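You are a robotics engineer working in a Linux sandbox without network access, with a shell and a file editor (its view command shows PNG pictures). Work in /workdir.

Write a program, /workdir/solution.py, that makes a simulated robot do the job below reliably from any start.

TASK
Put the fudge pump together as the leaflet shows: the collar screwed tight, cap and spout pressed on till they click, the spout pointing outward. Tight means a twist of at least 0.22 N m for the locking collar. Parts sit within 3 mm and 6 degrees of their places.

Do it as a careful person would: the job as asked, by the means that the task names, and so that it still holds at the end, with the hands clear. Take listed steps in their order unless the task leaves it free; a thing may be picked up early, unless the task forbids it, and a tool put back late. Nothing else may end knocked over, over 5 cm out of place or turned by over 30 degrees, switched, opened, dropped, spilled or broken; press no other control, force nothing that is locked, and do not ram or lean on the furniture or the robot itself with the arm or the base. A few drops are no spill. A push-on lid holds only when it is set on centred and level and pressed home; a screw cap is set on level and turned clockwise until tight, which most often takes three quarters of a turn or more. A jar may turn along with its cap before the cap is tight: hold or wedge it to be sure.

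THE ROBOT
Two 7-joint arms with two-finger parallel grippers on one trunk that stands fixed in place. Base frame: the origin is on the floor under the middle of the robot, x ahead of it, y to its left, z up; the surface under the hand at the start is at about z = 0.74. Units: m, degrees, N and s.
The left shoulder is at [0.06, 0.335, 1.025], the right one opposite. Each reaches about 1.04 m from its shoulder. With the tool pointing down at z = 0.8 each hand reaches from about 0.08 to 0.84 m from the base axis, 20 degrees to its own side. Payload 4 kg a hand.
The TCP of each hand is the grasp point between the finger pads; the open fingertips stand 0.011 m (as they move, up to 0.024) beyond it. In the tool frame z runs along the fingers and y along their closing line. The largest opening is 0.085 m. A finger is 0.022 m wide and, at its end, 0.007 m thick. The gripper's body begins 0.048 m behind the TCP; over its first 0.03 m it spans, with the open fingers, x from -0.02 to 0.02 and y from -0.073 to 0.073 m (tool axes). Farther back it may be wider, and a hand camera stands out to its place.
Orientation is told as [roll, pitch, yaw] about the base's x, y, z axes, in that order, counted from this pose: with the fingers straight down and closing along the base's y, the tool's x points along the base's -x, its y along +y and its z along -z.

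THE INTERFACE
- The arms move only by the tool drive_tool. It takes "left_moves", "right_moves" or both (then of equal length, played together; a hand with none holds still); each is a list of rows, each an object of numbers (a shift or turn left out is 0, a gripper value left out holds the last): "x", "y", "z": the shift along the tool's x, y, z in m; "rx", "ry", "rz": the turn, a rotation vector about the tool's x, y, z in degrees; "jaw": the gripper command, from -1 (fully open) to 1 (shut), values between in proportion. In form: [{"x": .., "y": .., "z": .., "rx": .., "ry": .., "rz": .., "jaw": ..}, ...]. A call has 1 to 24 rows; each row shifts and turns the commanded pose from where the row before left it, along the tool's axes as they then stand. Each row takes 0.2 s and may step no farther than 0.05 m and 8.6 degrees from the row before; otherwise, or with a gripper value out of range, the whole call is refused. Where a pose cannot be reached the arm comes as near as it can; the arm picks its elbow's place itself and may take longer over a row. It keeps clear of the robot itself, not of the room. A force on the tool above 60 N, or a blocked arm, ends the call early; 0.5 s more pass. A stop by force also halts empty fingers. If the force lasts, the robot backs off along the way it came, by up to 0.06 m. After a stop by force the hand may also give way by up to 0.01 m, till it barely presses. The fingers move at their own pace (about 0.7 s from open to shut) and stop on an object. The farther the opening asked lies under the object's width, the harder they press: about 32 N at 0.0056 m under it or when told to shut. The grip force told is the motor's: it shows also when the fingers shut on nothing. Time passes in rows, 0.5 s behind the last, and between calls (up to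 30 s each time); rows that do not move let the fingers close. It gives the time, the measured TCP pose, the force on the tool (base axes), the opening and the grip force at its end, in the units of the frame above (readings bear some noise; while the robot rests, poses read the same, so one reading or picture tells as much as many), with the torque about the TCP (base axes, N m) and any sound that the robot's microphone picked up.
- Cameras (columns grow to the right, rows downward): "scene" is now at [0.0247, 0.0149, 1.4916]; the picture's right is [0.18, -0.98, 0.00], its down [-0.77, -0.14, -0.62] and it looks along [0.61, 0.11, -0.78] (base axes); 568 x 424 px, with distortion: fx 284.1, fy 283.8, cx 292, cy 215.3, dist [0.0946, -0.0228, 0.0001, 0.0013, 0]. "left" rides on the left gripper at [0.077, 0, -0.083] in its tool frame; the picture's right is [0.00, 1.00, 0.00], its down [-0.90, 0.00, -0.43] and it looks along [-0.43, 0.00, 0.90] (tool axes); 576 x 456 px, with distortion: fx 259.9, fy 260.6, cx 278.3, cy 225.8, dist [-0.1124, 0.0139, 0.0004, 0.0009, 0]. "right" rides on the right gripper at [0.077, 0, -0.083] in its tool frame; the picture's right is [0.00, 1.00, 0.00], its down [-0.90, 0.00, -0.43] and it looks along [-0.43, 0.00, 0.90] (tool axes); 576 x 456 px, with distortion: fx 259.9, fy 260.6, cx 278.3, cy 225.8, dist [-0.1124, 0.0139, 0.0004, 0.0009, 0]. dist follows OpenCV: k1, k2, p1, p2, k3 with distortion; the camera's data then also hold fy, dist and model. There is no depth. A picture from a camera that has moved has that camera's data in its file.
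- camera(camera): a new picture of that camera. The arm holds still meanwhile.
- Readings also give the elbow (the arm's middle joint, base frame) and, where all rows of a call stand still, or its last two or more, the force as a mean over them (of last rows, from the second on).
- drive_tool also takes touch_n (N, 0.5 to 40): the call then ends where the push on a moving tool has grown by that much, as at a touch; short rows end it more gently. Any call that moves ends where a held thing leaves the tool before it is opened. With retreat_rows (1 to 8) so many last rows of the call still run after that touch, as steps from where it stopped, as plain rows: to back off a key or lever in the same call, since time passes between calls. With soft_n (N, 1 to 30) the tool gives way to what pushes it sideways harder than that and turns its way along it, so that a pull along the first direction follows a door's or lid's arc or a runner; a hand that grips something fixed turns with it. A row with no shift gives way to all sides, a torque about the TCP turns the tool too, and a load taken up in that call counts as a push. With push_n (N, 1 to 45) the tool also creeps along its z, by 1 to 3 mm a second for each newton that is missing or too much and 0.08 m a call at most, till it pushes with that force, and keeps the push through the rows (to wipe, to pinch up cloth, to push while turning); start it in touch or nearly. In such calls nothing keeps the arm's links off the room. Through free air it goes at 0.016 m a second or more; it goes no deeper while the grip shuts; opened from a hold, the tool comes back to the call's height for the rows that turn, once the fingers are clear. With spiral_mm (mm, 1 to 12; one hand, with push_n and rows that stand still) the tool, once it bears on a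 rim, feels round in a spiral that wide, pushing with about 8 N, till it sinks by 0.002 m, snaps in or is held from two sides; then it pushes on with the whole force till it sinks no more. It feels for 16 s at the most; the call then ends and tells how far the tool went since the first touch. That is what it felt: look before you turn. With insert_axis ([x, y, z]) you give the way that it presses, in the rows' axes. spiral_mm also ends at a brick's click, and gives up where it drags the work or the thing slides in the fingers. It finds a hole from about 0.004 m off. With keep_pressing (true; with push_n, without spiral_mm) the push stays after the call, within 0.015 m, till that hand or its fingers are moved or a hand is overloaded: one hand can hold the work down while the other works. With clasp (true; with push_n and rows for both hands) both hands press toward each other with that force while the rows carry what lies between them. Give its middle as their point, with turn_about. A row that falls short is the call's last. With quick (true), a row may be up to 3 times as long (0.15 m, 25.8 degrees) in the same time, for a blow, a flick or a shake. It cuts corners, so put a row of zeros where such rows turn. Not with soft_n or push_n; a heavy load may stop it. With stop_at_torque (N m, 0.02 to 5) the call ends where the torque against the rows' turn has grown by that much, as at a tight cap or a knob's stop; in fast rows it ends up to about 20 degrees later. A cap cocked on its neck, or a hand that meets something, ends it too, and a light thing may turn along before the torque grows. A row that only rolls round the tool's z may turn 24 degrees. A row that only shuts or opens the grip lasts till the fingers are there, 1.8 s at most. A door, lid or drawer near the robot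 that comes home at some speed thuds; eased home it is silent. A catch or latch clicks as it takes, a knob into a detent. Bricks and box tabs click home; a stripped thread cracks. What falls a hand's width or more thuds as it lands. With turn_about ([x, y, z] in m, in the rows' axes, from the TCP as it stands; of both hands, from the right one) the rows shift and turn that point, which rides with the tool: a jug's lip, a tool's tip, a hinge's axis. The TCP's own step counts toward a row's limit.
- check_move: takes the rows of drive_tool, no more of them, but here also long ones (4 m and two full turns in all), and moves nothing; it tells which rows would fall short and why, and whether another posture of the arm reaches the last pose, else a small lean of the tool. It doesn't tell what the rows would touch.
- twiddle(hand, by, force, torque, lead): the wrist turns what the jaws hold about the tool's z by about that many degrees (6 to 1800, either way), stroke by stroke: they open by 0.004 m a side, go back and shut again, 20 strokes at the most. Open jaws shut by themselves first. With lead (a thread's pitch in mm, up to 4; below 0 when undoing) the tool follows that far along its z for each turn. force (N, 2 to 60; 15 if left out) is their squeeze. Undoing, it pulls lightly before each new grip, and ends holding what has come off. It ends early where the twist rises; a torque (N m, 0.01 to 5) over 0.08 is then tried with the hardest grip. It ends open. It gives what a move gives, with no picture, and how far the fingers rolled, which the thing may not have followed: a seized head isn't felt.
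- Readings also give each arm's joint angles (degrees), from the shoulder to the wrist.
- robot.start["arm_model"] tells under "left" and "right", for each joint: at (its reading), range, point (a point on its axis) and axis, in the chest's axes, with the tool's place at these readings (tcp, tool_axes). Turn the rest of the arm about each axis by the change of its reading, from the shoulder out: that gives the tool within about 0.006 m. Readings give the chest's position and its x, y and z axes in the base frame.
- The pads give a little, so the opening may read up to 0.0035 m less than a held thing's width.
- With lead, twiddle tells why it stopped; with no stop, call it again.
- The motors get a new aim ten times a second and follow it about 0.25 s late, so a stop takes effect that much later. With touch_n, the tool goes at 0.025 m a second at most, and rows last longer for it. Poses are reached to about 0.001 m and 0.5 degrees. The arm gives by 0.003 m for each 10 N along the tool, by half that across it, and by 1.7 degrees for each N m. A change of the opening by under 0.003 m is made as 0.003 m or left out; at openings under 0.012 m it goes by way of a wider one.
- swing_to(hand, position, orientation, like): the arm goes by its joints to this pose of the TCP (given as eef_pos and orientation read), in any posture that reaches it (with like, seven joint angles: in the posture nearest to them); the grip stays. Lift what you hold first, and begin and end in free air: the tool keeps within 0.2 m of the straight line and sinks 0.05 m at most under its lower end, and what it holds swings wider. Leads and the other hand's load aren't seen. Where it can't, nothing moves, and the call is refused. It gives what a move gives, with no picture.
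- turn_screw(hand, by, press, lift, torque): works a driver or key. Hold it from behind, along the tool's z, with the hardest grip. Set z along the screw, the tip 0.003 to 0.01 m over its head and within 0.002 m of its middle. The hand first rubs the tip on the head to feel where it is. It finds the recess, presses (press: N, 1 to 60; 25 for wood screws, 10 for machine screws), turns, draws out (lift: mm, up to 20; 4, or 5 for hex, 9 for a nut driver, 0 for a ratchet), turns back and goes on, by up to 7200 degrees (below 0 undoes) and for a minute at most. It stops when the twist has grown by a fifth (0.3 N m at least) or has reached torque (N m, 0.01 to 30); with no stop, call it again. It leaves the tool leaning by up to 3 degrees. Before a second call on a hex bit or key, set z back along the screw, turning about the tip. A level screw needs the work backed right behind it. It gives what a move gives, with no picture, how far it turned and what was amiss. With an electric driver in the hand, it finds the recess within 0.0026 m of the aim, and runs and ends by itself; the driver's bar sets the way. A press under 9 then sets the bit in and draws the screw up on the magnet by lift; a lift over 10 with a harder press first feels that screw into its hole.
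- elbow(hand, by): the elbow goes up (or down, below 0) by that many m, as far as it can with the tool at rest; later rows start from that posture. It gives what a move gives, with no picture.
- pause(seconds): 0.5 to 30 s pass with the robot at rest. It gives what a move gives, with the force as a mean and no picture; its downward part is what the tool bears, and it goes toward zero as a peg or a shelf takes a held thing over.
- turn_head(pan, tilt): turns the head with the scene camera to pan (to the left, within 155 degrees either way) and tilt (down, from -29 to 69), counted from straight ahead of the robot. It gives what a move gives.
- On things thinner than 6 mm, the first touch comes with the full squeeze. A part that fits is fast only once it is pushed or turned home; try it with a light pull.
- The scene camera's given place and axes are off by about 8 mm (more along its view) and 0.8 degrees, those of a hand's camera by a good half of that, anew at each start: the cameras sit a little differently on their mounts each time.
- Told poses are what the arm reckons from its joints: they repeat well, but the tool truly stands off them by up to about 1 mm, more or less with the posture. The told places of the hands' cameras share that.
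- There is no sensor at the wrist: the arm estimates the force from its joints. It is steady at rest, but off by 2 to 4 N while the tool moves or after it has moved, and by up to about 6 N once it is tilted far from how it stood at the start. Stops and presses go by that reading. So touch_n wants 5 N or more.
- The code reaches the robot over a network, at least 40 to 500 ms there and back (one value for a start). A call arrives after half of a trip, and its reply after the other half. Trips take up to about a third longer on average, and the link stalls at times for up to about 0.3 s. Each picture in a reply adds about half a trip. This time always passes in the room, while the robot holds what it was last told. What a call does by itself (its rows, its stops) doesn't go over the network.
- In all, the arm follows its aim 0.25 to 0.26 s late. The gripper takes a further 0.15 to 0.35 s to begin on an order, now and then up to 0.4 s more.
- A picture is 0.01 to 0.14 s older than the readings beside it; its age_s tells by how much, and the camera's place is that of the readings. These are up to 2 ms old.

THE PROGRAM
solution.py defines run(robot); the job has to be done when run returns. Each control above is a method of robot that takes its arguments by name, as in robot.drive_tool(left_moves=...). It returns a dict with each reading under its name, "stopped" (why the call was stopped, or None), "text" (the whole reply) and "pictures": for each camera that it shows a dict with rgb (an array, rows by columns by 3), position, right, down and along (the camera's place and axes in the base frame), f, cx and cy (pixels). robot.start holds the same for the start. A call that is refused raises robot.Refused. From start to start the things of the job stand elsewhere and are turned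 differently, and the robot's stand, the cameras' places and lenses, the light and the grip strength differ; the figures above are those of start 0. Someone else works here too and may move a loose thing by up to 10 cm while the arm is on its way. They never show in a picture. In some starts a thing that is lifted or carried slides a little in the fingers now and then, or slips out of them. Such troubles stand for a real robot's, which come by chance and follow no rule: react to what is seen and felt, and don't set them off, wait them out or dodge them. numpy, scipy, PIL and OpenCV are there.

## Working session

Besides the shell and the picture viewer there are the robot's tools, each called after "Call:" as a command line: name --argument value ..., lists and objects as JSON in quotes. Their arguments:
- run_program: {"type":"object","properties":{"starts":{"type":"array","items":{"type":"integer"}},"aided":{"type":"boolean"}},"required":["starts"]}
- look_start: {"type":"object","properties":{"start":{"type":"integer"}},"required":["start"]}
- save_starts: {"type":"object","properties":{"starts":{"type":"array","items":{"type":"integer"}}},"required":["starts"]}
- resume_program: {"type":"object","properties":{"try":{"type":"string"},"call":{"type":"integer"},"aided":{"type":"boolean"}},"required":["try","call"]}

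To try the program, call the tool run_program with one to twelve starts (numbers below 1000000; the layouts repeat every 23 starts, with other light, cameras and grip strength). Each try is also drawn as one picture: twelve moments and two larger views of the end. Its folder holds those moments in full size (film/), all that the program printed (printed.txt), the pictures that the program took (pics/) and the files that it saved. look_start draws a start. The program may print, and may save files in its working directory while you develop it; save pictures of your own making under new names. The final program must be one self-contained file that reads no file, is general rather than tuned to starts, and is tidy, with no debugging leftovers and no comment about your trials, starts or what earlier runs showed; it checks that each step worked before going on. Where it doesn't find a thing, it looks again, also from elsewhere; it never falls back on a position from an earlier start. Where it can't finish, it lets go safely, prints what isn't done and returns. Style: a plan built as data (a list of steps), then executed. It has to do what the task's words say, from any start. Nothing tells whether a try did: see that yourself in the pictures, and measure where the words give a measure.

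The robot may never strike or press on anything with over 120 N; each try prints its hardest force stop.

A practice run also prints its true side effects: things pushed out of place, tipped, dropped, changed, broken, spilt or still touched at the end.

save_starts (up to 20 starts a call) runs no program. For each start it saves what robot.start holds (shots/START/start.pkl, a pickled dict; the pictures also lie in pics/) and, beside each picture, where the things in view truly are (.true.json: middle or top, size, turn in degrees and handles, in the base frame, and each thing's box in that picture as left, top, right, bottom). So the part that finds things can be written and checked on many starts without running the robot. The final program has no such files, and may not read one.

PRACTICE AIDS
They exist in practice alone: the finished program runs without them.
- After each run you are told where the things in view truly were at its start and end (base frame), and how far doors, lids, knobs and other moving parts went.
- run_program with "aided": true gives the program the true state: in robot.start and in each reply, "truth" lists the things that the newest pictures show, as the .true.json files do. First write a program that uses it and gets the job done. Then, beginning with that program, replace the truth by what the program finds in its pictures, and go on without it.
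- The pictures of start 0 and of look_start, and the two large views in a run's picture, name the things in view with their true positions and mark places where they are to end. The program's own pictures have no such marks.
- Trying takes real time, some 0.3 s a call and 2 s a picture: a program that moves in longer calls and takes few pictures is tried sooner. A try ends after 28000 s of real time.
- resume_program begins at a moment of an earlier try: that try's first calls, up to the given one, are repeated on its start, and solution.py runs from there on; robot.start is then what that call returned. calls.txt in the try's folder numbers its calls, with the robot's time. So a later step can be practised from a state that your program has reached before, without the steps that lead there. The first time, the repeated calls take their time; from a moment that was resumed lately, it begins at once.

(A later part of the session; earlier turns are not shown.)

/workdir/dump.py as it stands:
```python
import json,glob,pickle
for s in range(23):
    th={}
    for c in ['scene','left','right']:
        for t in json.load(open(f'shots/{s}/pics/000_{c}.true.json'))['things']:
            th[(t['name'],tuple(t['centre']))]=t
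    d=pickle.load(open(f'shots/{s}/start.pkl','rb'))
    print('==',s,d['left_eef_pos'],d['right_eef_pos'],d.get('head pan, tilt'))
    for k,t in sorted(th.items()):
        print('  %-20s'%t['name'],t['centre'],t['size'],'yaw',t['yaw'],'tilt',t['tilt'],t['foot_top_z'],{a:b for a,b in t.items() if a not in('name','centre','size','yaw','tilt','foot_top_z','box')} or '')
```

```bash
cd /workdir; sed -i "s/d\['head pan, tilt'\]/d.get('head pan, tilt')/" dump.py; python3 dump.py | tail -n +181
```

```text
  pump spring          [0.753, -0.073, 0.765] [0.034, 0.034, 0.05] yaw 79.0 tilt 0 [0.74, 0.79] 
  small drying board   [0.65, -0.245, 0.772] [0.22, 0.16, 0.064] yaw -90.0 tilt 0 [0.74, 0.804] 
  small valve ball     [0.587, -0.405, 0.747] [0.014, 0.014, 0.014] yaw -132.0 tilt 0 [0.74, 0.754] 
== 13 [0.4252, 0.1749, 1.084] [0.5045, -0.2016, 1.0077] [4.6, 51.1]
  large drying board   [0.664, 0.295, 0.751] [0.23, 0.17, 0.022] yaw -93.0 tilt 0 [0.74, 0.762] 
  large valve ball     [0.581, -0.249, 0.757] [0.018, 0.018, 0.018] yaw 0.0 tilt 0 [0.748, 0.766] 
  locking collar       [0.776, -0.146, 0.757] [0.054, 0.054, 0.034] yaw 5.0 tilt 0 [0.74, 0.774] 
  plunger cap          [0.483, -0.084, 0.757] [0.038, 0.038, 0.033] yaw -129.0 tilt 0 [0.74, 0.773] 
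  portion ring         [0.508, 0.091, 0.747] [0.026, 0.026, 0.014] yaw 120.0 tilt 0 [0.74, 0.754] 
  portion ring         [0.772, -0.219, 0.747] [0.026, 0.026, 0.014] yaw -74.0 tilt 0 [0.74, 0.754] 
  pump body            [0.65, 0.038, 0.798] [0.116, 0.116, 0.116] yaw -90.0 tilt 0 [0.74, 0.856] 
  pump cover           [0.751, 0.382, 0.759] [0.14, 0.14, 0.019] yaw -118.0 tilt 8 [0.736, 0.783] 
  pump plunger         [0.443, 0.231, 0.799] [0.034, 0.034, 0.118] yaw -123.0 tilt 0 [0.74, 0.858] 
  pump spout           [0.726, -0.266, 0.752] [0.077, 0.029, 0.07] yaw -67.0 tilt 87 [0.728, 0.775] 
  pump spring          [0.633, 0.138, 0.765] [0.034, 0.034, 0.05] yaw -67.0 tilt 0 [0.74, 0.79] 
  small drying board   [0.637, -0.167, 0.772] [0.22, 0.16, 0.064] yaw -86.0 tilt 0 [0.74, 0.804] 
== 14 [0.497, 0.2183, 1.0158] [0.4966, -0.2206, 1.0006] None
  large drying board   [0.596, 0.363, 0.751] [0.23, 0.17, 0.022] yaw -110.0 tilt 0 [0.74, 0.762] 
  large valve ball     [0.493, 0.011, 0.749] [0.018, 0.018, 0.018] yaw -101.0 tilt 0 [0.74, 0.758] 
  locking collar       [0.625, -0.026, 0.763] [0.054, 0.054, 0.034] yaw -126.0 tilt 15 [0.737, 0.789] 
  plunger cap          [0.661, -0.153, 0.764] [0.038, 0.038, 0.033] yaw -136.0 tilt 0 [0.748, 0.781] 
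  portion ring         [0.497, -0.099, 0.747] [0.026, 0.026, 0.014] yaw -16.0 tilt 0 [0.74, 0.754] 
  portion ring         [0.76, -0.321, 0.747] [0.026, 0.026, 0.014] yaw -145.0 tilt 0 [0.74, 0.754] 
  pump body            [0.65, 0.088, 0.798] [0.116, 0.116, 0.116] yaw -90.0 tilt 0 [0.74, 0.856] 
  pump cover           [0.601, 0.425, 0.765] [0.14, 0.14, 0.019] yaw -57.0 tilt 0 [0.756, 0.775] 
  pump plunger         [0.537, 0.103, 0.799] [0.034, 0.034, 0.118] yaw 9.0 tilt 0 [0.74, 0.858] 
  pump spout           [0.799, -0.201, 0.751] [0.077, 0.029, 0.07] yaw 49.0 tilt 101 [0.73, 0.772] 
  pump spring          [0.759, 0.235, 0.765] [0.034, 0.034, 0.05] yaw -8.0 tilt 0 [0.74, 0.79] 
  small drying board   [0.65, -0.145, 0.772] [0.22, 0.16, 0.064] yaw -90.0 tilt 0 [0.74, 0.804] 
  small valve ball     [0.723, -0.003, 0.747] [0.014, 0.014, 0.014] yaw 133.0 tilt 0 [0.74, 0.754] 
== 15 [0.441, 0.1304, 1.0761] [0.4223, -0.1825, 1.093] [9.3, 47.8]
  large valve ball     [0.475, -0.089, 0.749] [0.018, 0.018, 0.018] yaw 134.0 tilt 0 [0.74, 0.758] 
  locking collar       [0.682, -0.228, 0.765] [0.054, 0.054, 0.034] yaw -168.0 tilt 0 [0.748, 0.782] 
  plunger cap          [0.585, -0.134, 0.757] [0.038, 0.038, 0.033] yaw 56.0 tilt 0 [0.74, 0.773] 
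  portion ring         [0.695, -0.138, 0.755] [0.026, 0.026, 0.014] yaw 159.0 tilt 0 [0.748, 0.762] 
  portion ring         [0.802, -0.261, 0.753] [0.026, 0.026, 0.014] yaw 44.0 tilt 33 [0.737, 0.769] 
  pump body            [0.7, 0.038, 0.798] [0.116, 0.116, 0.116] yaw -90.0 tilt 0 [0.74, 0.856] 
  pump cover           [0.668, 0.449, 0.759] [0.14, 0.14, 0.019] yaw 63.0 tilt 8 [0.736, 0.781] 
  pump plunger         [0.556, 0.194, 0.799] [0.034, 0.034, 0.118] yaw 168.0 tilt 0 [0.74, 0.858] 
  pump spout           [0.58, -0.036, 0.751] [0.077, 0.029, 0.07] yaw -174.0 tilt 101 [0.73, 0.772] 
  pump spring          [0.815, 0.056, 0.765] [0.034, 0.034, 0.05] yaw 172.0 tilt 0 [0.74, 0.79] 
  small valve ball     [0.558, 0.03, 0.747] [0.014, 0.014, 0.014] yaw -89.0 tilt 0 [0.74, 0.754] 
== 16 [0.4537, 0.0751, 1.0969] [0.4635, -0.284, 1.0752] [5.5, 51.1]
  large valve ball     [0.669, -0.248, 0.757] [0.018, 0.018, 0.018] yaw 136.0 tilt 35 [0.742, 0.772] 
  locking collar       [0.717, -0.375, 0.757] [0.054, 0.054, 0.034] yaw -170.0 tilt 0 [0.74, 0.774] 
  plunger cap          [0.813, -0.238, 0.757] [0.038, 0.038, 0.033] yaw 121.0 tilt 0 [0.74, 0.773] 
  portion ring         [0.605, -0.312, 0.752] [0.026, 0.026, 0.014] yaw 121.0 tilt 27 [0.738, 0.766] 
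  portion ring         [0.646, -0.129, 0.755] [0.026, 0.026, 0.014] yaw -119.0 tilt 0 [0.748, 0.762] 
  pump body            [0.65, 0.038, 0.798] [0.116, 0.116, 0.116] yaw -90.0 tilt 0 [0.74, 0.856] 
  pump cover           [0.726, 0.407, 0.763] [0.14, 0.14, 0.019] yaw -10.0 tilt 8 [0.744, 0.783] 
  pump plunger         [0.461, 0.197, 0.799] [0.034, 0.034, 0.118] yaw -130.0 tilt 0 [0.74, 0.858] 
  pump spout           [0.511, -0.108, 0.751] [0.077, 0.029, 0.07] yaw -93.0 tilt 101 [0.73, 0.772] 
  pump spring          [0.801, 0.211, 0.756] [0.034, 0.034, 0.05] yaw 57.0 tilt 90 [0.732, 0.78] 
  small drying board   [0.65, -0.195, 0.772] [0.22, 0.16, 0.064] yaw -90.0 tilt 0 [0.74, 0.804] 
  small valve ball     [0.618, -0.361, 0.747] [0.014, 0.014, 0.014] yaw 28.0 tilt 0 [0.74, 0.754] 
== 17 [0.5117, 0.1827, 1.0447] [0.4859, -0.2438, 1.0149] [3.4, 48.0]
  large drying board   [0.563, 0.31, 0.751] [0.23, 0.17, 0.022] yaw -104.0 tilt 0 [0.74, 0.762] 
  large valve ball     [0.553, -0.356, 0.749] [0.018, 0.018, 0.018] yaw 107.0 tilt 0 [0.74, 0.758] 
  locking collar       [0.769, 0.006, 0.757] [0.054, 0.054, 0.034] yaw 173.0 tilt 0 [0.74, 0.774] 
  plunger cap          [0.896, -0.179, 0.757] [0.038, 0.038, 0.033] yaw 95.0 tilt 0 [0.74, 0.773] 
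  portion ring         [0.528, 0.018, 0.747] [0.026, 0.026, 0.014] yaw 89.0 tilt 0 [0.74, 0.754] 
  portion ring         [0.562, -0.263, 0.752] [0.026, 0.026, 0.014] yaw -45.0 tilt 30 [0.737, 0.768] 
  pump body            [0.65, 0.088, 0.798] [0.116, 0.116, 0.116] yaw -90.0 tilt 0 [0.74, 0.856] 
  pump cover           [0.551, 0.411, 0.762] [0.14, 0.14, 0.019] yaw 2.0 tilt 9 [0.74, 0.783] 
  pump plunger         [0.551, 0.118, 0.799] [0.034, 0.034, 0.118] yaw 8.0 tilt 0 [0.74, 0.858] 
  pump spout           [0.675, -0.308, 0.752] [0.077, 0.029, 0.07] yaw 124.0 tilt 102 [0.728, 0.777] 
  pump spring          [0.751, 0.184, 0.765] [0.034, 0.034, 0.05] yaw 92.0 tilt 0 [0.74, 0.79] 
  small drying board   [0.64, -0.161, 0.772] [0.22, 0.16, 0.064] yaw -86.0 tilt 0 [0.74, 0.804] 
  small valve ball     [0.67, -0.077, 0.761] [0.014, 0.014, 0.014] yaw -63.0 tilt 0 [0.754, 0.768] 
== 18 [0.453, 0.0793, 1.0771] [0.4254, -0.3385, 1.0778] [-2.3, 51.0]
  large drying board   [0.592, 0.214, 0.751] [0.23, 0.17, 0.022] yaw -73.0 tilt 0 [0.74, 0.762] 
  large valve ball     [0.768, -0.424, 0.749] [0.018, 0.018, 0.018] yaw -36.0 tilt 0 [0.74, 0.758] 
  locking collar       [0.78, 0.032, 0.757] [0.054, 0.054, 0.034] yaw 70.0 tilt 0 [0.74, 0.774] 
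  plunger cap          [0.505, -0.073, 0.757] [0.038, 0.038, 0.033] yaw -99.0 tilt 0 [0.74, 0.773] 
  portion ring         [0.494, -0.185, 0.747] [0.026, 0.026, 0.014] yaw 44.0 tilt 0 [0.74, 0.754] 
  portion ring         [0.619, -0.207, 0.755] [0.026, 0.026, 0.014] yaw -149.0 tilt 0 [0.748, 0.762] 
  pump body            [0.65, -0.062, 0.798] [0.116, 0.116, 0.116] yaw -90.0 tilt 0 [0.74, 0.856] 
  pump cover           [0.514, 0.308, 0.761] [0.14, 0.14, 0.019] yaw -139.0 tilt 9 [0.737, 0.784] 
  pump plunger         [0.782, -0.113, 0.799] [0.034, 0.034, 0.118] yaw -33.0 tilt 0 [0.74, 0.858] 
  pump spout           [0.649, -0.454, 0.751] [0.077, 0.029, 0.07] yaw -151.0 tilt 101 [0.73, 0.772] 
  pump spring          [0.574, 0.043, 0.765] [0.034, 0.034, 0.05] yaw 17.0 tilt 0 [0.74, 0.79] 
  small drying board   [0.634, -0.3, 0.772] [0.22, 0.16, 0.064] yaw -93.0 tilt 0 [0.74, 0.804] 
  small valve ball     [0.628, -0.376, 0.755] [0.014, 0.014, 0.014] yaw -119.0 tilt 0 [0.748, 0.762] 
== 19 [0.4836, 0.248, 1.0154] [0.4126, -0.203, 1.1062] None
  large drying board   [0.65, 0.285, 0.751] [0.23, 0.17, 0.022] yaw -90.0 tilt 0 [0.74, 0.762] 
  large valve ball     [0.747, 0.111, 0.749] [0.018, 0.018, 0.018] yaw -143.0 tilt 0 [0.74, 0.758] 
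  locking collar       [0.752, 0.037, 0.757] [0.054, 0.054, 0.034] yaw 11.0 tilt 0 [0.74, 0.774] 
  plunger cap          [0.446, 0.048, 0.757] [0.038, 0.038, 0.033] yaw 125.0 tilt 0 [0.74, 0.773] 
  portion ring         [0.481, -0.252, 0.747] [0.026, 0.026, 0.014] yaw 15.0 tilt 0 [0.74, 0.754] 
  portion ring         [0.806, -0.169, 0.747] [0.026, 0.026, 0.014] yaw -54.0 tilt 0 [0.74, 0.754] 
  pump body            [0.65, 0.038, 0.798] [0.116, 0.116, 0.116] yaw -90.0 tilt 0 [0.74, 0.856] 
  pump cover           [0.579, 0.365, 0.761] [0.14, 0.14, 0.019] yaw 0.0 tilt 9 [0.739, 0.782] 
  pump plunger         [0.526, 0.162, 0.799] [0.034, 0.034, 0.118] yaw -114.0 tilt 0 [0.74, 0.858] 
  pump spout           [0.669, -0.36, 0.751] [0.077, 0.029, 0.07] yaw -138.0 tilt 101 [0.73, 0.772] 
  pump spring          [0.755, 0.197, 0.765] [0.034, 0.034, 0.05] yaw -119.0 tilt 0 [0.74, 0.79] 
  small drying board   [0.65, -0.195, 0.772] [0.22, 0.16, 0.064] yaw -90.0 tilt 0 [0.74, 0.804] 
  small valve ball     [0.535, -0.011, 0.747] [0.014, 0.014, 0.014] yaw -146.0 tilt 0 [0.74, 0.754] 
== 20 [0.4528, 0.0759, 1.0885] [0.4702, -0.2719, 1.0677] None
  large drying board   [0.543, 0.192, 0.751] [0.23, 0.17, 0.022] yaw -79.0 tilt 0 [0.74, 0.762] 
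  large valve ball     [0.698, -0.199, 0.757] [0.018, 0.018, 0.018] yaw 165.0 tilt 0 [0.748, 0.766] 
  locking collar       [0.52, -0.453, 0.757] [0.054, 0.054, 0.034] yaw -94.0 tilt 0 [0.74, 0.774] 
  plunger cap          [0.765, -0.009, 0.757] [0.038, 0.038, 0.033] yaw 18.0 tilt 0 [0.74, 0.773] 
  portion ring         [0.538, -0.093, 0.747] [0.026, 0.026, 0.014] yaw 28.0 tilt 0 [0.74, 0.754] 
  portion ring         [0.697, -0.354, 0.755] [0.026, 0.026, 0.014] yaw -68.0 tilt 0 [0.748, 0.762] 
  pump body            [0.65, -0.062, 0.798] [0.116, 0.116, 0.116] yaw -90.0 tilt 0 [0.74, 0.856] 
  pump cover           [0.544, 0.288, 0.763] [0.14, 0.14, 0.019] yaw -11.0 tilt 11 [0.736, 0.791] 
  pump plunger         [0.552, -0.018, 0.799] [0.034, 0.034, 0.118] yaw -169.0 tilt 0 [0.74, 0.858] 
  pump spout           [0.613, -0.256, 0.755] [0.077, 0.029, 0.07] yaw 164.0 tilt 91 [0.73, 0.78] 
  pump spring          [0.689, 0.084, 0.765] [0.034, 0.034, 0.05] yaw 14.0 tilt 0 [0.74, 0.79] 
  small drying board   [0.703, -0.309, 0.772] [0.22, 0.16, 0.064] yaw -87.0 tilt 0 [0.74, 0.804] 
  small valve ball     [0.676, -0.455, 0.747] [0.014, 0.014, 0.014] yaw -155.0 tilt 0 [0.74, 0.754] 
== 21 [0.4847, 0.2452, 1.0078] [0.4253, -0.1754, 1.0617] None
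  large drying board   [0.677, 0.439, 0.751] [0.23, 0.17, 0.022] yaw -87.0 tilt 0 [0.74, 0.762] 
  large valve ball     [0.635, -0.094, 0.757] [0.018, 0.018, 0.018] yaw 155.0 tilt 0 [0.748, 0.766] 
  locking collar       [0.48, -0.234, 0.757] [0.054, 0.054, 0.034] yaw -156.0 tilt 0 [0.74, 0.774] 
  plunger cap          [0.848, -0.066, 0.757] [0.038, 0.038, 0.033] yaw -99.0 tilt 0 [0.74, 0.773] 
  portion ring         [0.62, 0.05, 0.755] [0.026, 0.026, 0.014] yaw 1.0 tilt 0 [0.748, 0.762] 
  portion ring         [0.755, -0.154, 0.747] [0.026, 0.026, 0.014] yaw -36.0 tilt 0 [0.74, 0.754] 
  pump body            [0.65, 0.188, 0.798] [0.116, 0.116, 0.116] yaw -90.0 tilt 0 [0.74, 0.856] 
  pump cover           [0.725, 0.546, 0.761] [0.14, 0.14, 0.019] yaw -140.0 tilt 10 [0.736, 0.786] 
  pump plunger         [0.55, 0.133, 0.799] [0.034, 0.034, 0.118] yaw 115.0 tilt 0 [0.74, 0.858] 
  pump spout           [0.734, -0.042, 0.755] [0.077, 0.029, 0.07] yaw 79.0 tilt 110 [0.729, 0.781] 
  pump spring          [0.408, 0.293, 0.765] [0.034, 0.034, 0.05] yaw 51.0 tilt 0 [0.74, 0.79] 
  small drying board   [0.628, -0.05, 0.772] [0.22, 0.16, 0.064] yaw -90.0 tilt 0 [0.74, 0.804] 
  small valve ball     [0.633, 0.09, 0.747] [0.014, 0.014, 0.014] yaw 100.0 tilt 0 [0.74, 0.754] 
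== 22 [0.4445, 0.1166, 1.1032] [0.4184, -0.1911, 1.0702] [0.0, 58.5]
  large valve ball     [0.585, 0.094, 0.749] [0.018, 0.018, 0.018] yaw 9.0 tilt 0 [0.74, 0.758] 
  locking collar       [0.697, -0.357, 0.762] [0.054, 0.054, 0.034] yaw 139.0 tilt 11 [0.738, 0.785] 
  plunger cap          [0.504, -0.07, 0.757] [0.038, 0.038, 0.033] yaw -116.0 tilt 0 [0.74, 0.773] 
  portion ring         [0.493, -0.147, 0.747] [0.026, 0.026, 0.014] yaw 172.0 tilt 0 [0.74, 0.754] 
  portion ring         [0.68, -0.191, 0.755] [0.026, 0.026, 0.014] yaw -109.0 tilt 0 [0.748, 0.762] 
  pump body            [0.65, -0.012, 0.798] [0.116, 0.116, 0.116] yaw -90.0 tilt 0 [0.74, 0.856] 
  pump cover           [0.644, 0.353, 0.761] [0.14, 0.14, 0.019] yaw -106.0 tilt 10 [0.736, 0.787] 
  pump plunger         [0.493, 0.103, 0.799] [0.034, 0.034, 0.118] yaw -162.0 tilt 0 [0.74, 0.858] 
  pump spout           [0.779, -0.034, 0.751] [0.077, 0.029, 0.07] yaw -121.0 tilt 101 [0.73, 0.772] 
  pump spring          [0.464, -0.006, 0.765] [0.034, 0.034, 0.05] yaw -109.0 tilt 0 [0.74, 0.79] 
  small drying board   [0.684, -0.227, 0.772] [0.22, 0.16, 0.064] yaw -92.0 tilt 0 [0.74, 0.804] 
  small valve ball     [0.58, -0.392, 0.747] [0.014, 0.014, 0.014] yaw -87.0 tilt 0 [0.74, 0.754] 
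```

```bash
cd /workdir; python3 -c "
import pickle,cv2,numpy as np
d=pickle.load(open('shots/0/start.pkl','rb'))
im=d['pictures']['scene']['rgb'][70:280,160:440]
cv2.imwrite('pics/a.png',cv2.resize(im,None,fx=5,fy=5,interpolation=cv2.INTER_CUBIC)[...,::-1])
im=d['pictures']['left']['rgb'][120:456,0:540]
cv2.imwrite('pics/b.png',cv2.resize(im[::-1,::-1],None,fx=3,fy=3,interpolation=cv2.INTER_CUBIC)[...,::-1])
"
```

```text
(no output)
```

View /workdir/pics/a.png

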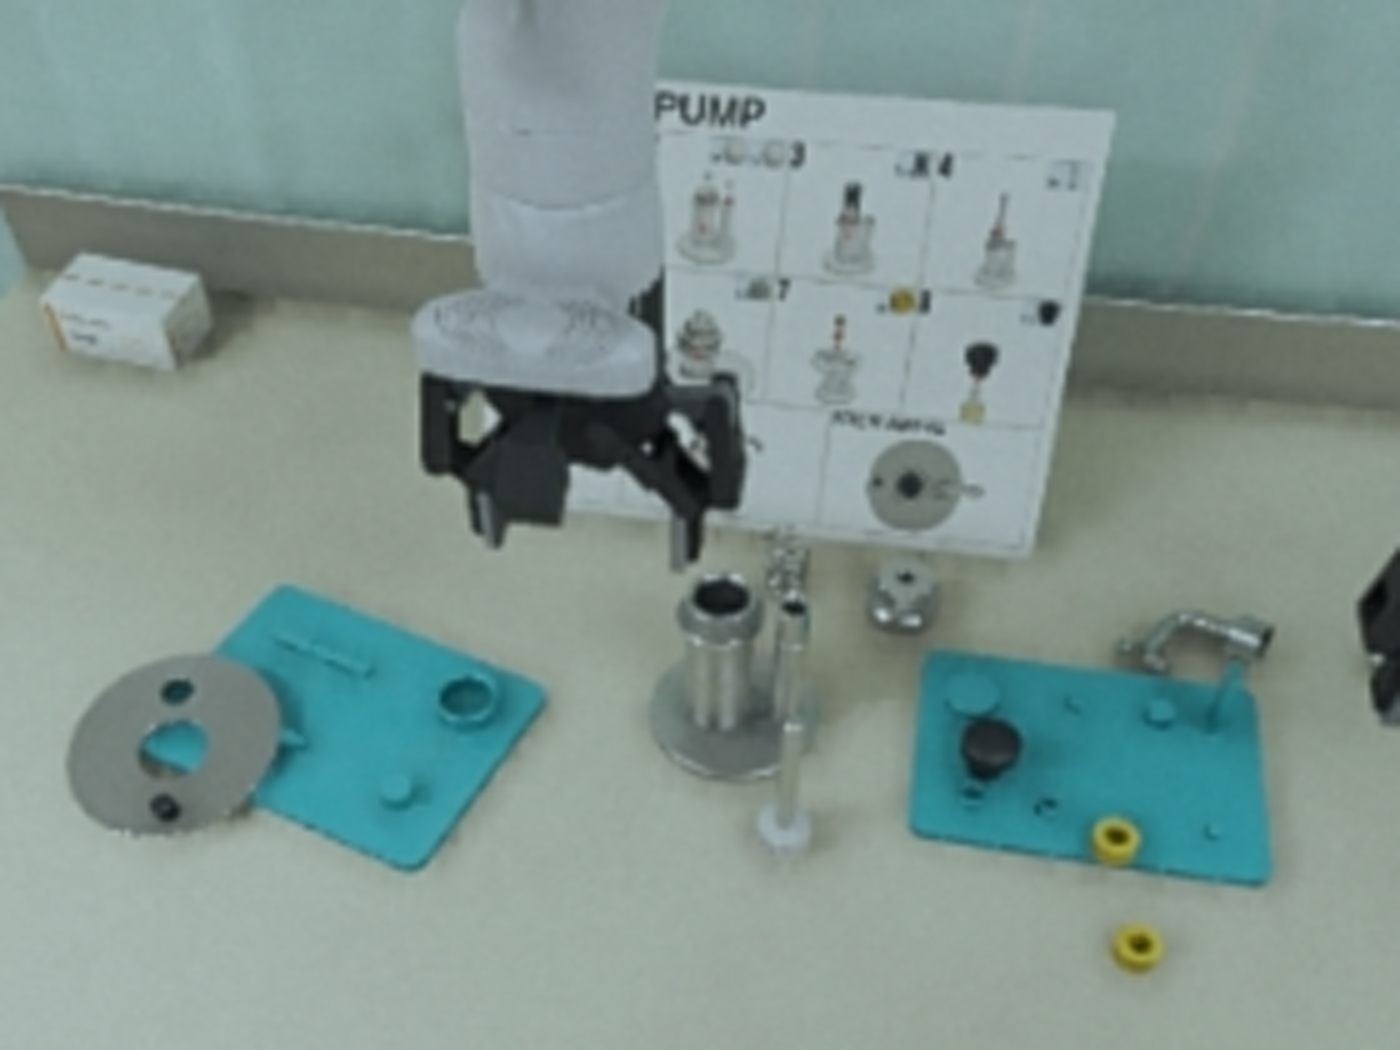

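View /workdir/pics/b.png

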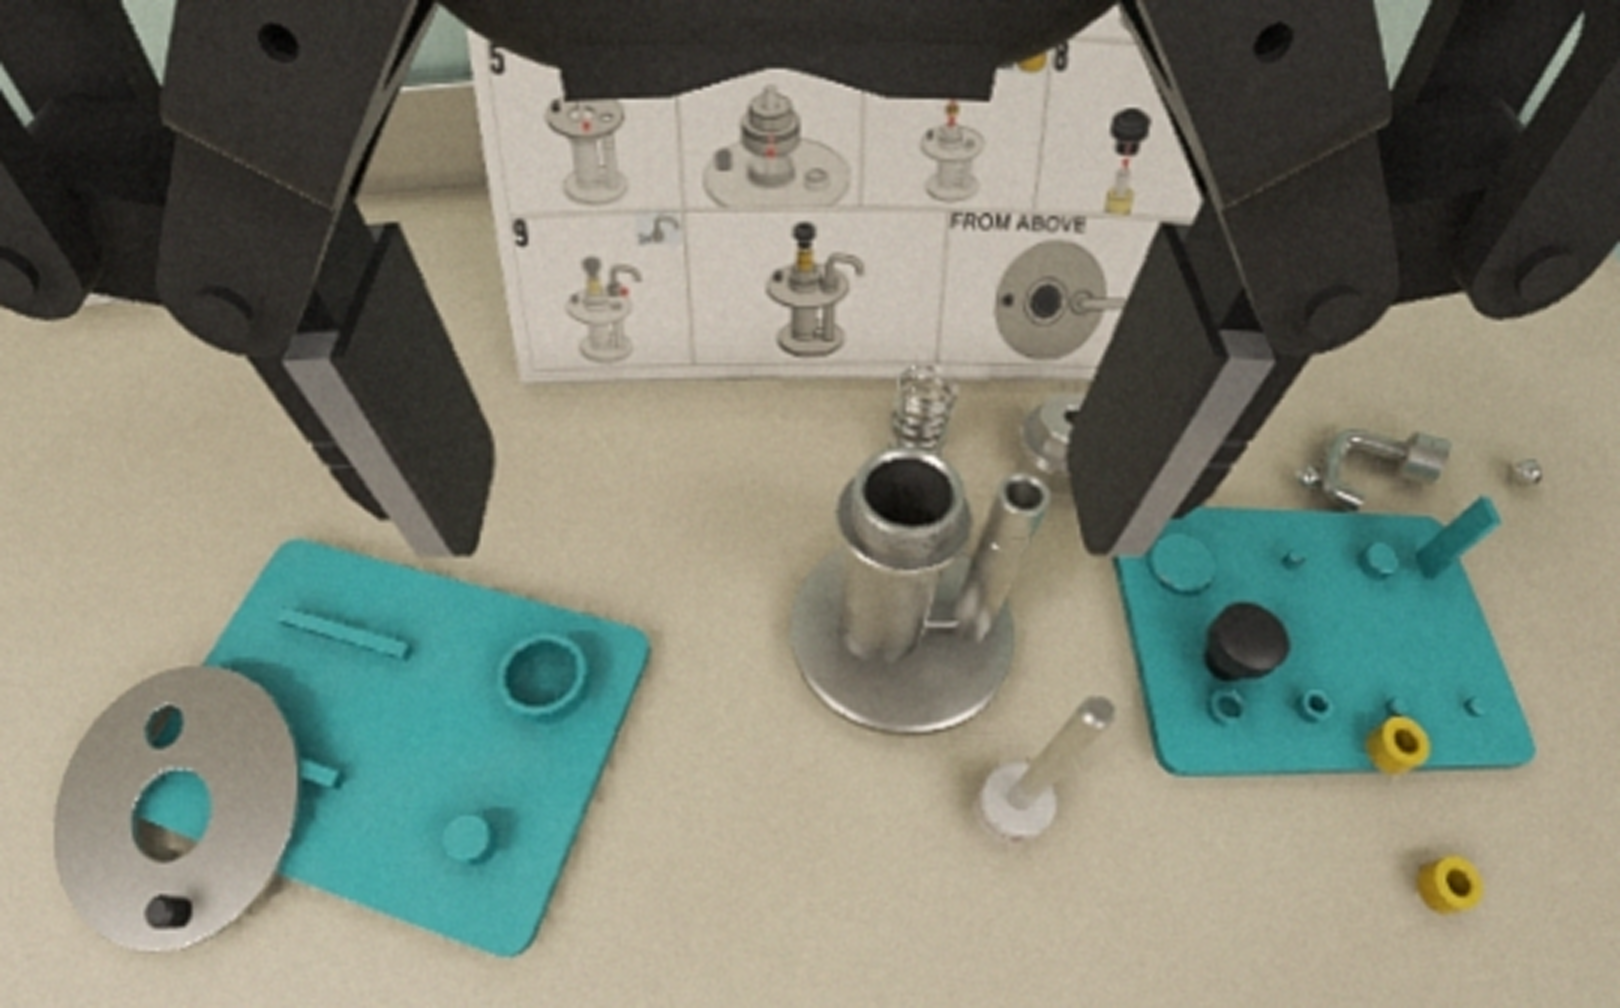

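```bash
mkdir -p /workdir/dev; cd /workdir; cat > dev/lib0.py <<'E'
import numpy as np, cv2, pickle, time
from scipy.spatial.transform import Rotation as Rot
R0=np.diag([-1.,1.,-1.])
CAM_P=np.array([0.077,0,-0.083])
CAM_R=np.array([[0,1,0],[-0.9032,0,-0.4293],[-0.4293,0,0.9032]]).T  # columns right, down, along in tool
def rpy2R(o): return Rot.from_euler('xyz',o,degrees=True).as_matrix()@R0
def R2rpy(R): return Rot.from_matrix(R@R0.T).as_euler('xyz',degrees=True)
def unit(v): v=np.asarray(v,float); return v/np.linalg.norm(v)
class Bot:
    def __init__(s,robot):
        s.r=robot; s.last=robot.start; s.n=0; s.log=[]
    def pose(s,h): return np.array(s.last[h+'_eef_pos']),rpy2R(s.last[h+'_orientation'])
    def rows(s,p0,Ra,p1,Rb,step=0.04,ang=8.0,n=None):
        rv=Rot.from_matrix(Ra.T@Rb).as_rotvec()
        if n is None: n=max(1,int(np.ceil(np.linalg.norm(p1-p0)/step)),int(np.ceil(np.degrees(np.linalg.norm(rv))/ang)))
        out=[];R=Ra
        for i in range(n):
            d=R.T@(p1-p0)/n; r=np.degrees(rv)/n
            out.append(dict(x=float(d[0]),y=float(d[1]),z=float(d[2]),rx=float(r[0]),ry=float(r[1]),rz=float(r[2])))
            R=R@Rot.from_rotvec(rv/n).as_matrix()
        return out
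    def drive(s,h,rows,**kw):
        s.last=s.r.drive_tool(**{h+'_moves':rows},**kw); return s.last
    def move(s,h,p,R,jaw=None,step=0.04,ang=8.0,**kw):
        p=np.asarray(p,float)
        p0,Ra=s.pose(h); rows=s.rows(p0,Ra,p,R,step,ang)
        if jaw is not None: rows[0]['jaw']=jaw
        for i in range(0,len(rows),24):
            r=s.drive(h,rows[i:i+24],**kw)
            if r['stopped']: print('STOP',r['stopped']); break
        p1,R1=s.pose(h)
        print('move',h,np.round(p,4),'err',np.round((p1-p)*1000,1),round(np.degrees(Rot.from_matrix(R1.T@R).magnitude()),2),'t',s.last['time'],'J',s.last[h+'_joint angles'])
        return s.last
    def pic(s,c,name=None):
        r=s.r.camera(camera=c); p=r['pictures'][c]
        s.log.append((name,c,p,r.get('truth'),{k:v for k,v in s.last.items() if k not in('pictures','truth','arm_model')}))
        return p
    def save(s):
        pickle.dump(s.log,open('log.pkl','wb'))
    def view(s,h,target,az,el,dist,jaw=None):
        # camera looks at target, from azimuth az (direction of looking), elevation el (down)
        a,e=np.radians(az),np.radians(el)
        along=np.array([np.cos(a)*np.cos(e),np.sin(a)*np.cos(e),-np.sin(e)])
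        right=np.array([-np.sin(a),np.cos(a),0]); down=np.cross(along,right)
        Rc=np.c_[right,down,along]; R=Rc@CAM_R.T
        pc=np.asarray(target)-along*dist
        return pc-R@CAM_P,R
E
cat > dev/e1.py <<'E'
def run(robot):
    b=Bot(robot)
    r=b.drive('left',[dict(z=-0.02)])
    print(r['text']); print(r.keys(), r['pictures'].keys())
    r=robot.camera(camera='left'); print(r['text']); print(r.keys())
    # leaflet close-ups
    for y in (0.24,0.105,-0.03):
        for z in (0.95,0.84):
            x=0.875+ (z-0.74)*0.4
            p,R=b.view('left',[x,y,z-0.03],0,25,0.17)
            p=p+[0,0,0.03]
            print(p,R2rpy(R))
            b.move('left',p,R)
            b.pic('left','leaf')
    b.save()
E
cat dev/lib0.py dev/e1.py > solution.py; python3 -c "
exec(open('dev/lib0.py').read())
b=Bot.__new__(Bot)
for z in (0.95,0.84):
    x=0.875+ (z-0.74)*0.4
    p,R=b.view('left',[x,0.1,z-0.03],0,25,0.17); print(p+[0,0,.03],R2rpy(R),R[:,2])
"
```

```text
[0.91716147 0.1        1.00693014] [  0.         -39.57779127   0.        ] [ 0.63714717  0.         -0.77078675]
[0.87316147 0.1        0.89693014] [  0.         -39.57779127   0.        ] [ 0.63714717  0.         -0.77078675]
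```

```bash
cd /workdir; cat >> dev/lib0.py <<'E'
def ray(p,uv):
    K=np.array([[p['f'],0,p['cx']],[0,p['fy'],p['cy']],[0,0,1.]])
    n=cv2.undistortPointsIter(np.asarray(uv,float).reshape(-1,1,2),K,np.asarray(p['dist'],float),None,None,(3,30,1e-9)).reshape(-1,2)
    d=n[:,:1]*p['right']+n[:,1:]*p['down']+p['along']
    return d/np.linalg.norm(d,axis=1,keepdims=True)
def onz(p,uv,z):
    d=ray(p,uv); return p['position']+d*((z-p['position'][2])/d[:,2])[:,None]
def proj(p,X):
    X=np.asarray(X,float).reshape(-1,3)-p['position']
    z=X@p['along']; x=X@p['right']/z; y=X@p['down']/z
    k1,k2,p1,p2,k3=p['dist']; r2=x*x+y*y; k=1+k1*r2+k2*r2*r2+k3*r2**3
    return np.c_[p['f']*(x*k+2*p1*x*y+p2*(r2+2*x*x))+p['cx'],p['fy']*(y*k+p1*(r2+2*y*y)+2*p2*x*y)+p['cy']]
E
python3 -c "
exec(open('dev/lib0.py').read())
d=pickle.load(open('shots/0/start.pkl','rb'))
print(onz(d['pictures']['left'],[[366.7,329.3]],0.74))
print(onz(d['pictures']['scene'],[[160+1030/5,70+555/5]],0.74),onz(d['pictures']['scene'],[[160+1113/5,70+113/5]],1.005))
"
```

```text
[[0.84102052 0.32379646 0.74      ]]
[[ 0.82146514 -0.11734742  0.74      ]] [[ 0.95295402 -0.10997183  1.005     ]]
```

```bash
cd /workdir; cat > dev/e1.py <<'E'
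def run(robot):
    b=Bot(robot)
    r=b.drive('left',[dict(z=-0.02)])
    print(r['text']); print(r.keys(), r['pictures'].keys())
    r=robot.camera(camera='left'); print(r['text']); print(r.keys())
    b.move('right',[0.4,-0.45,1.05],R0)
    for z,el,dist in ((0.97,25,0.16),(0.88,30,0.16),(0.81,45,0.17)):
        for y in ((0.26,0.155,0.05,-0.055) if z!=0.88 else (-0.055,0.05,0.155,0.26)):
            x=0.83+ (z-0.74)*0.47
            p,R=b.view('left',[x,y,z],0,el,dist)
            b.move('left',p,R)
            b.pic('left','leaf')
    b.save()
E
cat dev/lib0.py dev/e1.py > solution.py
```

```text
(no output)
```

Call:
run_program --starts '[0]' --aided true

```text
start 0: the program ran to its end; ended at 32 s after 27 calls; force stops 0; side effects: none; picture: runs/003_start0/film.png
truly, at the start (base frame, m): large valve ball middle [0.769, -0.34, 0.749], turned -157.0 degrees; pump spring middle [0.778, 0.07, 0.765], turned -88.0 degrees; pump plunger middle [0.555, 0.042, 0.799], turned 102.0 degrees; pump cover middle [0.551, 0.448, 0.76], turned 18.0 degrees; portion ring middle [0.509, -0.173, 0.747], turned 51.0 degrees; portion ring middle [0.579, -0.16, 0.755], turned 176.0 degrees; small valve ball middle [0.756, -0.17, 0.747], turned -149.0 degrees; locking collar middle [0.771, -0.016, 0.757], turned -35.0 degrees; plunger cap middle [0.63, -0.081, 0.764], turned -57.0 degrees; pump spout middle [0.761, -0.219, 0.751], turned 149.0 degrees; pump body middle [0.65, 0.088, 0.798], turned -90.0 degrees; small drying board middle [0.65, -0.145, 0.772], turned -90.0 degrees; large drying board middle [0.599, 0.349, 0.751], turned -107.0 degrees; fudge pump leaflet middle [0.928, 0.105, 0.873], turned -89.0 degrees
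truly, at the end (base frame, m): large valve ball middle [0.769, -0.34, 0.749], turned -157.0 degrees; pump spring middle [0.778, 0.07, 0.765], turned -88.0 degrees; pump plunger middle [0.555, 0.042, 0.799], turned 102.0 degrees; portion ring middle [0.509, -0.173, 0.747], turned 51.0 degrees; portion ring middle [0.579, -0.16, 0.755], turned 176.0 degrees; locking collar middle [0.771, -0.016, 0.757], turned -35.0 degrees; plunger cap middle [0.63, -0.081, 0.764], turned -57.0 degrees; pump spout middle [0.761, -0.219, 0.751], turned 149.0 degrees; fudge pump leaflet middle [0.928, 0.105, 0.873], turned -89.0 degrees; pump body middle [0.65, 0.088, 0.798], turned -90.0 degrees; small drying board middle [0.65, -0.145, 0.772], turned -90.0 degrees; large drying board middle [0.599, 0.349, 0.751], turned -107.0 degrees
85, -0.2564, 1.0205]
right_orientation: [0.3, 0.0, -0.1]
right_contact_force: [-0.2, -0.2, -0.2]
right_moment: [0.04, -0.04, -0.04]
right_gripper_width: 0.0852
right_finger_force: 0.0
right_joint angles: [-33.1, 33.3, -70.6, 89.0, 31.5, 80.1, 140.0]
right_elbow: [0.2441, -0.4621, 1.38]
left joints allow a turn about the tool's z of: [60.0, -360.0]
chest position: [0.0001, 0.0002, 1.0249]
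chest axes: [[1.0, 0.0, 0.0], [0.0, 1.0, 0.0], [0.0, 0.0, 1.0]]
head pan, tilt: [10.4, 51.5]
dict_keys(['stopped', 'text', 'time', 'left_eef_pos', 'left_orientation', 'left_contact_force', 'left_moment', 'left_gripper_width', 'left_finger_force', 'left_joint angles', 'left_elbow', 'right_eef_pos', 'right_orientation', 'right_contact_force', 'right_moment', 'right_gripper_width', 'right_finger_force', 'right_joint angles', 'right_elbow', "left joints allow a turn about the tool's z of", 'chest position', 'chest axes', 'head pan, tilt', 'truth', 'pictures']) dict_keys([])
taken
dict_keys(['stopped', 'text', 'taken', 'truth', 'pictures'])
move right [ 0.4  -0.45  1.05] err [ 1.2  0.1 -0.2] 0.22 t 4.4 J [-75.6, 34.2, -91.8, 95.8, 34.5, 86.3, 160.9]
move left [0.9053 0.26   1.0227] err [0.7 0.2 0.8] 0.33 t 7.2 J [-2.3, 56.5, -29.9, 37.3, 36.5, 52.3, 160.8]
move left [0.9053 0.155  1.0227] err [-0.2 -0.7 -0.5] 0.48 t 9.7 J [9.4, 59.6, -25.8, 29.8, 38.8, 56.4, 153.2]
move left [0.9053 0.05   1.0227] err [-1.1 20.4 -0.3] 0.24 t 11.8 J [21.5, 70.9, -21.7, 2.0, 36.4, 70.2, 157.4]
move left [ 0.9053 -0.055   1.0227] err [ -3.  116.8  -0.4] 0.45 t 13.3 J [22.4, 71.3, -21.4, 1.1, 36.5, 70.5, 157.1]
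move left [ 0.8677 -0.055   0.9354] err [21.4 78.  55.9] 4.23 t 16.7 J [25.4, 73.1, -14.8, 1.7, 31.3, 70.1, 153.5]
move left [0.8677 0.05   0.9354] err [-0.5  0.6 -0.4] 0.25 t 18.7 J [20.3, 64.4, -15.2, 30.1, 32.1, 56.3, 145.9]
move left [0.8677 0.155  0.9354] err [ 0.6 -1.1  0.3] 0.34 t 21.2 J [9.9, 57.5, -16.8, 45.7, 31.8, 47.1, 149.7]
move left [0.8677 0.26   0.9354] err [-0.3  0.5 -0.2] 0.29 t 23.1 J [-1.9, 54.6, -21.0, 52.9, 30.2, 42.4, 157.8]
move left [0.8431 0.26   0.8778] err [ 0.4 -1.3 -0.2] 0.24 t 24.7 J [-0.4, 64.1, -23.6, 36.7, 26.4, 62.6, 164.9]
move left [0.8431 0.155  0.8778] err [0.  2.3 1. ] 0.24 t 27.2 J [9.9, 68.0, -21.7, 26.7, 27.0, 68.4, 159.0]
move left [0.8431 0.05   0.8778] err [-0.9 36.1 -0.7] 0.1 t 29.9 J [19.4, 78.0, -19.6, 2.6, 26.2, 81.1, 159.8]
move left [ 0.8431 -0.055   0.8778] err [ -3.2 129.2  -1.3] 0.42 t 31.6 J [20.3, 77.8, -18.8, 3.2, 25.8, 80.5, 158.7]
```

```bash
cd /workdir; ls runs/003_start0 runs/003_start0/pics; cat runs/003_start0/calls.txt | cut -c1-200 | head; head -30 runs/003_start0/printed.txt; cat > dev/mont.py <<'E'
import sys,cv2,numpy as np,glob
def mont(ims,cols):
    h=max(i.shape[0] for i in ims); w=max(i.shape[1] for i in ims)
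    rows=(len(ims)+cols-1)//cols
    o=np.zeros((rows*h,cols*w,3),np.uint8)
    for k,i in enumerate(ims): o[k//cols*h:k//cols*h+i.shape[0],k%cols*w:k%cols*w+i.shape[1]]=i
    return o
if __name__=='__main__':
    out,cols,sc=sys.argv[1],int(sys.argv[2]),float(sys.argv[3])
    ims=[]
    for f in sys.argv[4:]:
        im=cv2.imread(f)
        if 'left' in f or 'right' in f: im=im[::-1,::-1]
        im=cv2.resize(im,None,fx=sc,fy=sc,interpolation=cv2.INTER_CUBIC if sc>1 else cv2.INTER_AREA)
        cv2.putText(im,f.split('/')[-1][:-4],(5,20),0,0.6,(0,0,255),2)
        ims.append(im)
    cv2.imwrite(out,mont(ims,cols))
E
python3 dev/mont.py pics/a.png 4 0.85 $(ls runs/003_start0/pics/*left.png | tail -12)
```

```text
runs/003_start0:
calls.txt
film
film.png
log.pkl
pics
printed.txt
solution.py

runs/003_start0/pics:
000_left.json
000_left.png
000_right.json
000_right.png
000_scene.json
000_scene.png
002_left.json
002_left.png
006_left.json
006_left.png
008_left.json
008_left.png
010_left.json
010_left.png
013_left.json
013_left.png
015_left.json
015_left.png
018_left.json
018_left.png
020_left.json
020_left.png
022_left.json
022_left.png
025_left.json
025_left.png
027_left.json
027_left.png
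030_left.json
030_left.png
032_left.json
032_left.png
1 1.3 s drive_tool
2 1.6 s camera
3 4.4 s drive_tool
4 7.2 s drive_tool
5 7.4 s camera
6 9.7 s drive_tool
7 9.9 s camera
8 11.8 s drive_tool
9 12.0 s camera
10 13.3 s drive_tool
time: 1.3
left_eef_pos: [0.5225, 0.1498, 1.0376]
left_orientation: [0.0, 0.0, 0.0]
left_contact_force: [-0.6, 0.8, -2.0]
left_moment: [-0.05, -0.03, -0.17]
left_gripper_width: 0.0852
left_finger_force: 0.1
left_joint angles: [-0.2, 31.0, -37.5, 72.7, 18.4, 82.2, 144.3]
left_elbow: [0.2731, 0.3369, 1.3881]
right_eef_pos: [0.4785, -0.2564, 1.0205]
right_orientation: [0.3, 0.0, -0.1]
right_contact_force: [-0.2, -0.2, -0.2]
right_moment: [0.04, -0.04, -0.04]
right_gripper_width: 0.0852
right_finger_force: 0.0
right_joint angles: [-33.1, 33.3, -70.6, 89.0, 31.5, 80.1, 140.0]
right_elbow: [0.2441, -0.4621, 1.38]
left joints allow a turn about the tool's z of: [60.0, -360.0]
chest position: [0.0001, 0.0002, 1.0249]
chest axes: [[1.0, 0.0, 0.0], [0.0, 1.0, 0.0], [0.0, 0.0, 1.0]]
head pan, tilt: [10.4, 51.5]
dict_keys(['stopped', 'text', 'time', 'left_eef_pos', 'left_orientation', 'left_contact_force', 'left_moment', 'left_gripper_width', 'left_finger_force', 'left_joint angles', 'left_elbow', 'right_eef_pos', 'right_orientation', 'right_contact_force', 'right_moment', 'right_gripper_width', 'right_finger_force', 'right_joint angles', 'right_elbow', "left joints allow a turn about the tool's z of", 'chest position', 'chest axes', 'head pan, tilt', 'truth', 'pictures']) dict_keys([])
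taken
dict_keys(['stopped', 'text', 'taken', 'truth', 'pictures'])
move right [ 0.4  -0.45  1.05] err [ 1.2  0.1 -0.2] 0.22 t 4.4 J [-75.6, 34.2, -91.8, 95.8, 34.5, 86.3, 160.9]
move left [0.9053 0.26   1.0227] err [0.7 0.2 0.8] 0.33 t 7.2 J [-2.3, 56.5, -29.9, 37.3, 36.5, 52.3, 160.8]
move left [0.9053 0.155  1.0227] err [-0.2 -0.7 -0.5] 0.48 t 9.7 J [9.4, 59.6, -25.8, 29.8, 38.8, 56.4, 153.2]
move left [0.9053 0.05   1.0227] err [-1.1 20.4 -0.3] 0.24 t 11.8 J [21.5, 70.9, -21.7, 2.0, 36.4, 70.2, 157.4]
move left [ 0.9053 -0.055   1.0227] err [ -3.  116.8  -0.4] 0.45 t 13.3 J [22.4, 71.3, -21.4, 1.1, 36.5, 70.5, 157.1]
move left [ 0.8677 -0.055   0.9354] err [21.4 78.  55.9] 4.23 t 16.7 J [25.4, 73.1, -14.8, 1.7, 31.3, 70.1, 153.5]
```

View /workdir/pics/a.png

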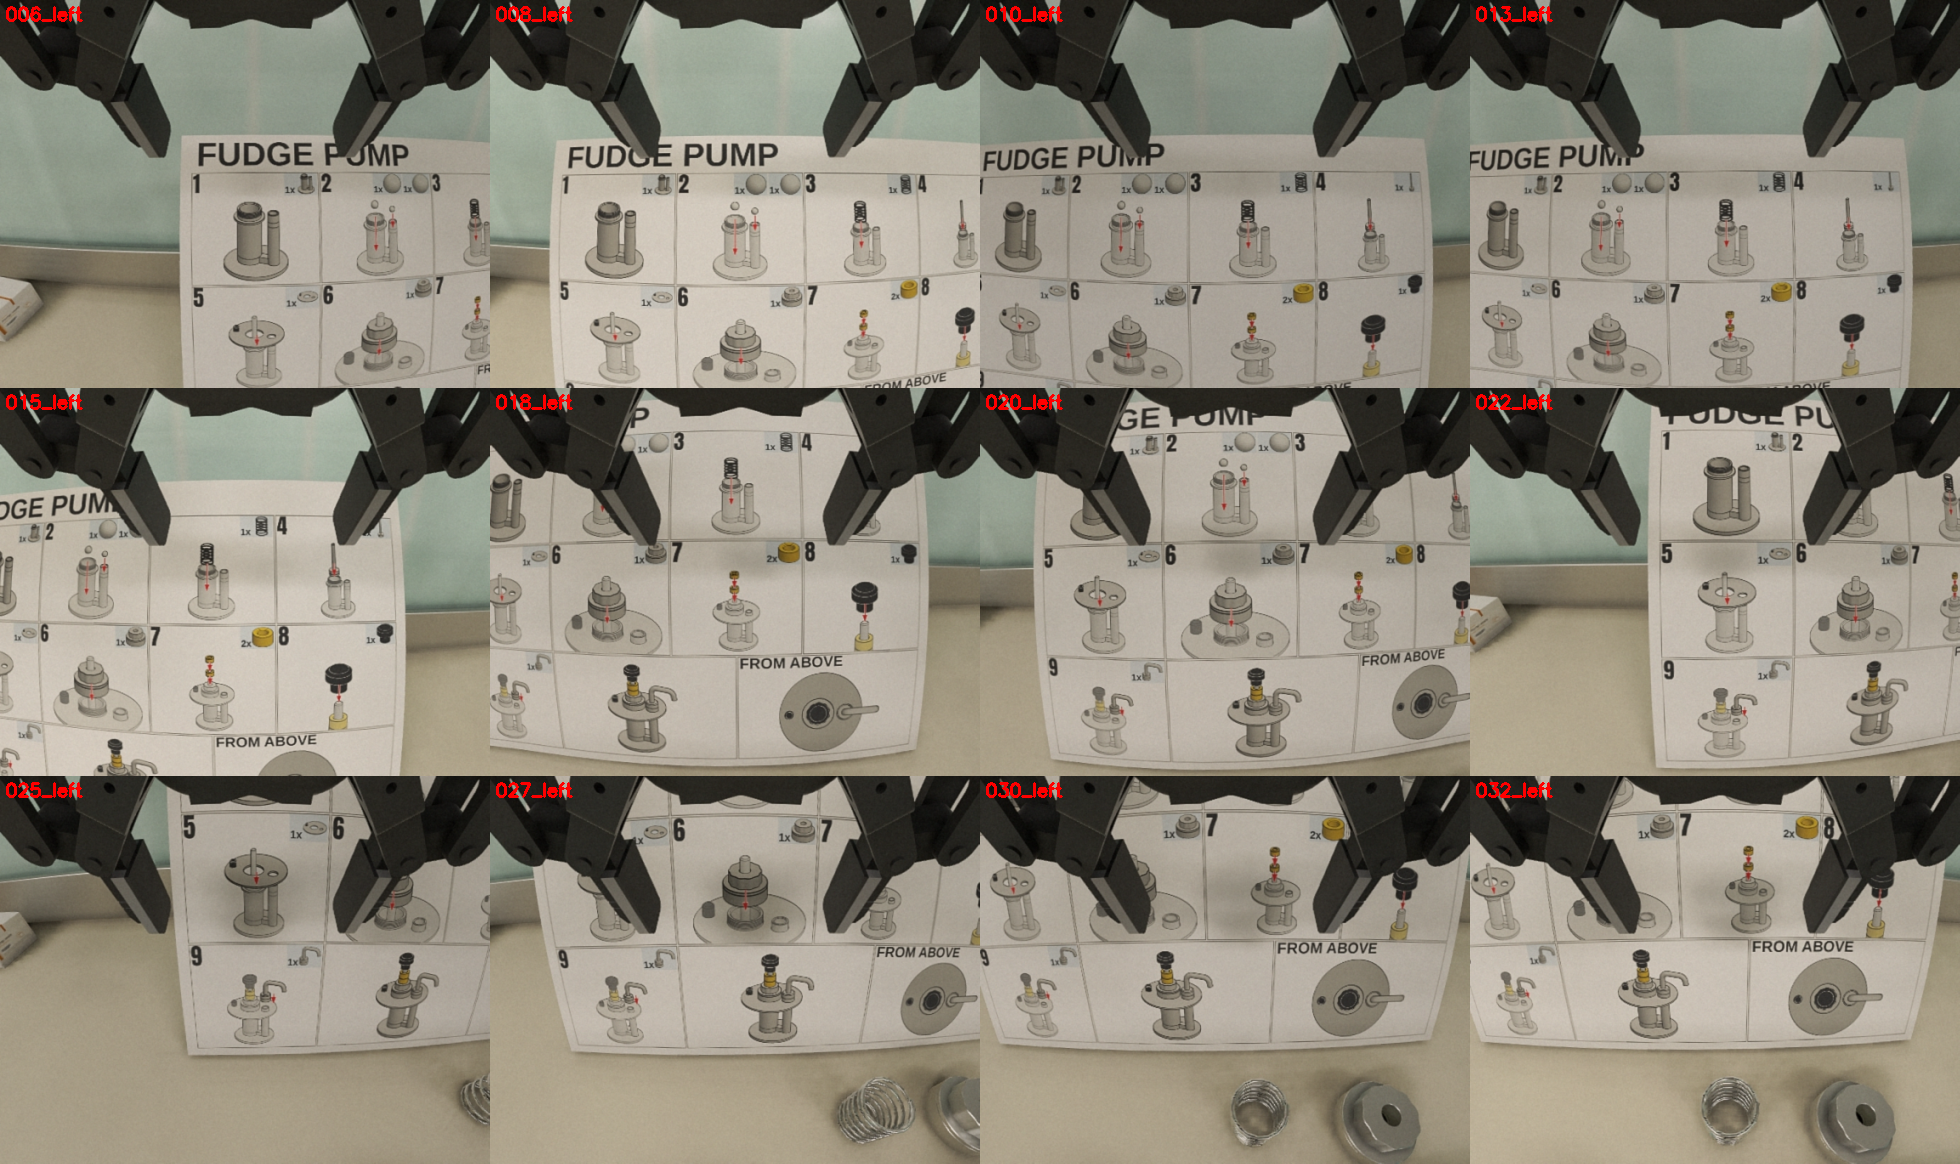

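```bash
cd /workdir; python3 -c "
import cv2,numpy as np
def L(n): return cv2.imread(f'runs/003_start0/pics/{n}_left.png')[::-1,::-1]
a=L('008')[195:335,75:576]; b=L('020')[175:445,55:576]; c=L('018')[175:445,0:521]
o=np.vstack([cv2.resize(x,(1800,int(1800*x.shape[0]/x.shape[1])),interpolation=cv2.INTER_CUBIC) for x in (a,b)])
cv2.imwrite('pics/a.png',o)
a=L('025')[30:330,200:450]; b=L('027')[30:330,200:450];c=L('030')[30:330,280:530]
cv2.imwrite('pics/b.png',cv2.resize(np.hstack([a,b,c]),None,fx=2.6,fy=2.6,interpolation=cv2.INTER_CUBIC))
"
```

```text
(no output)
```

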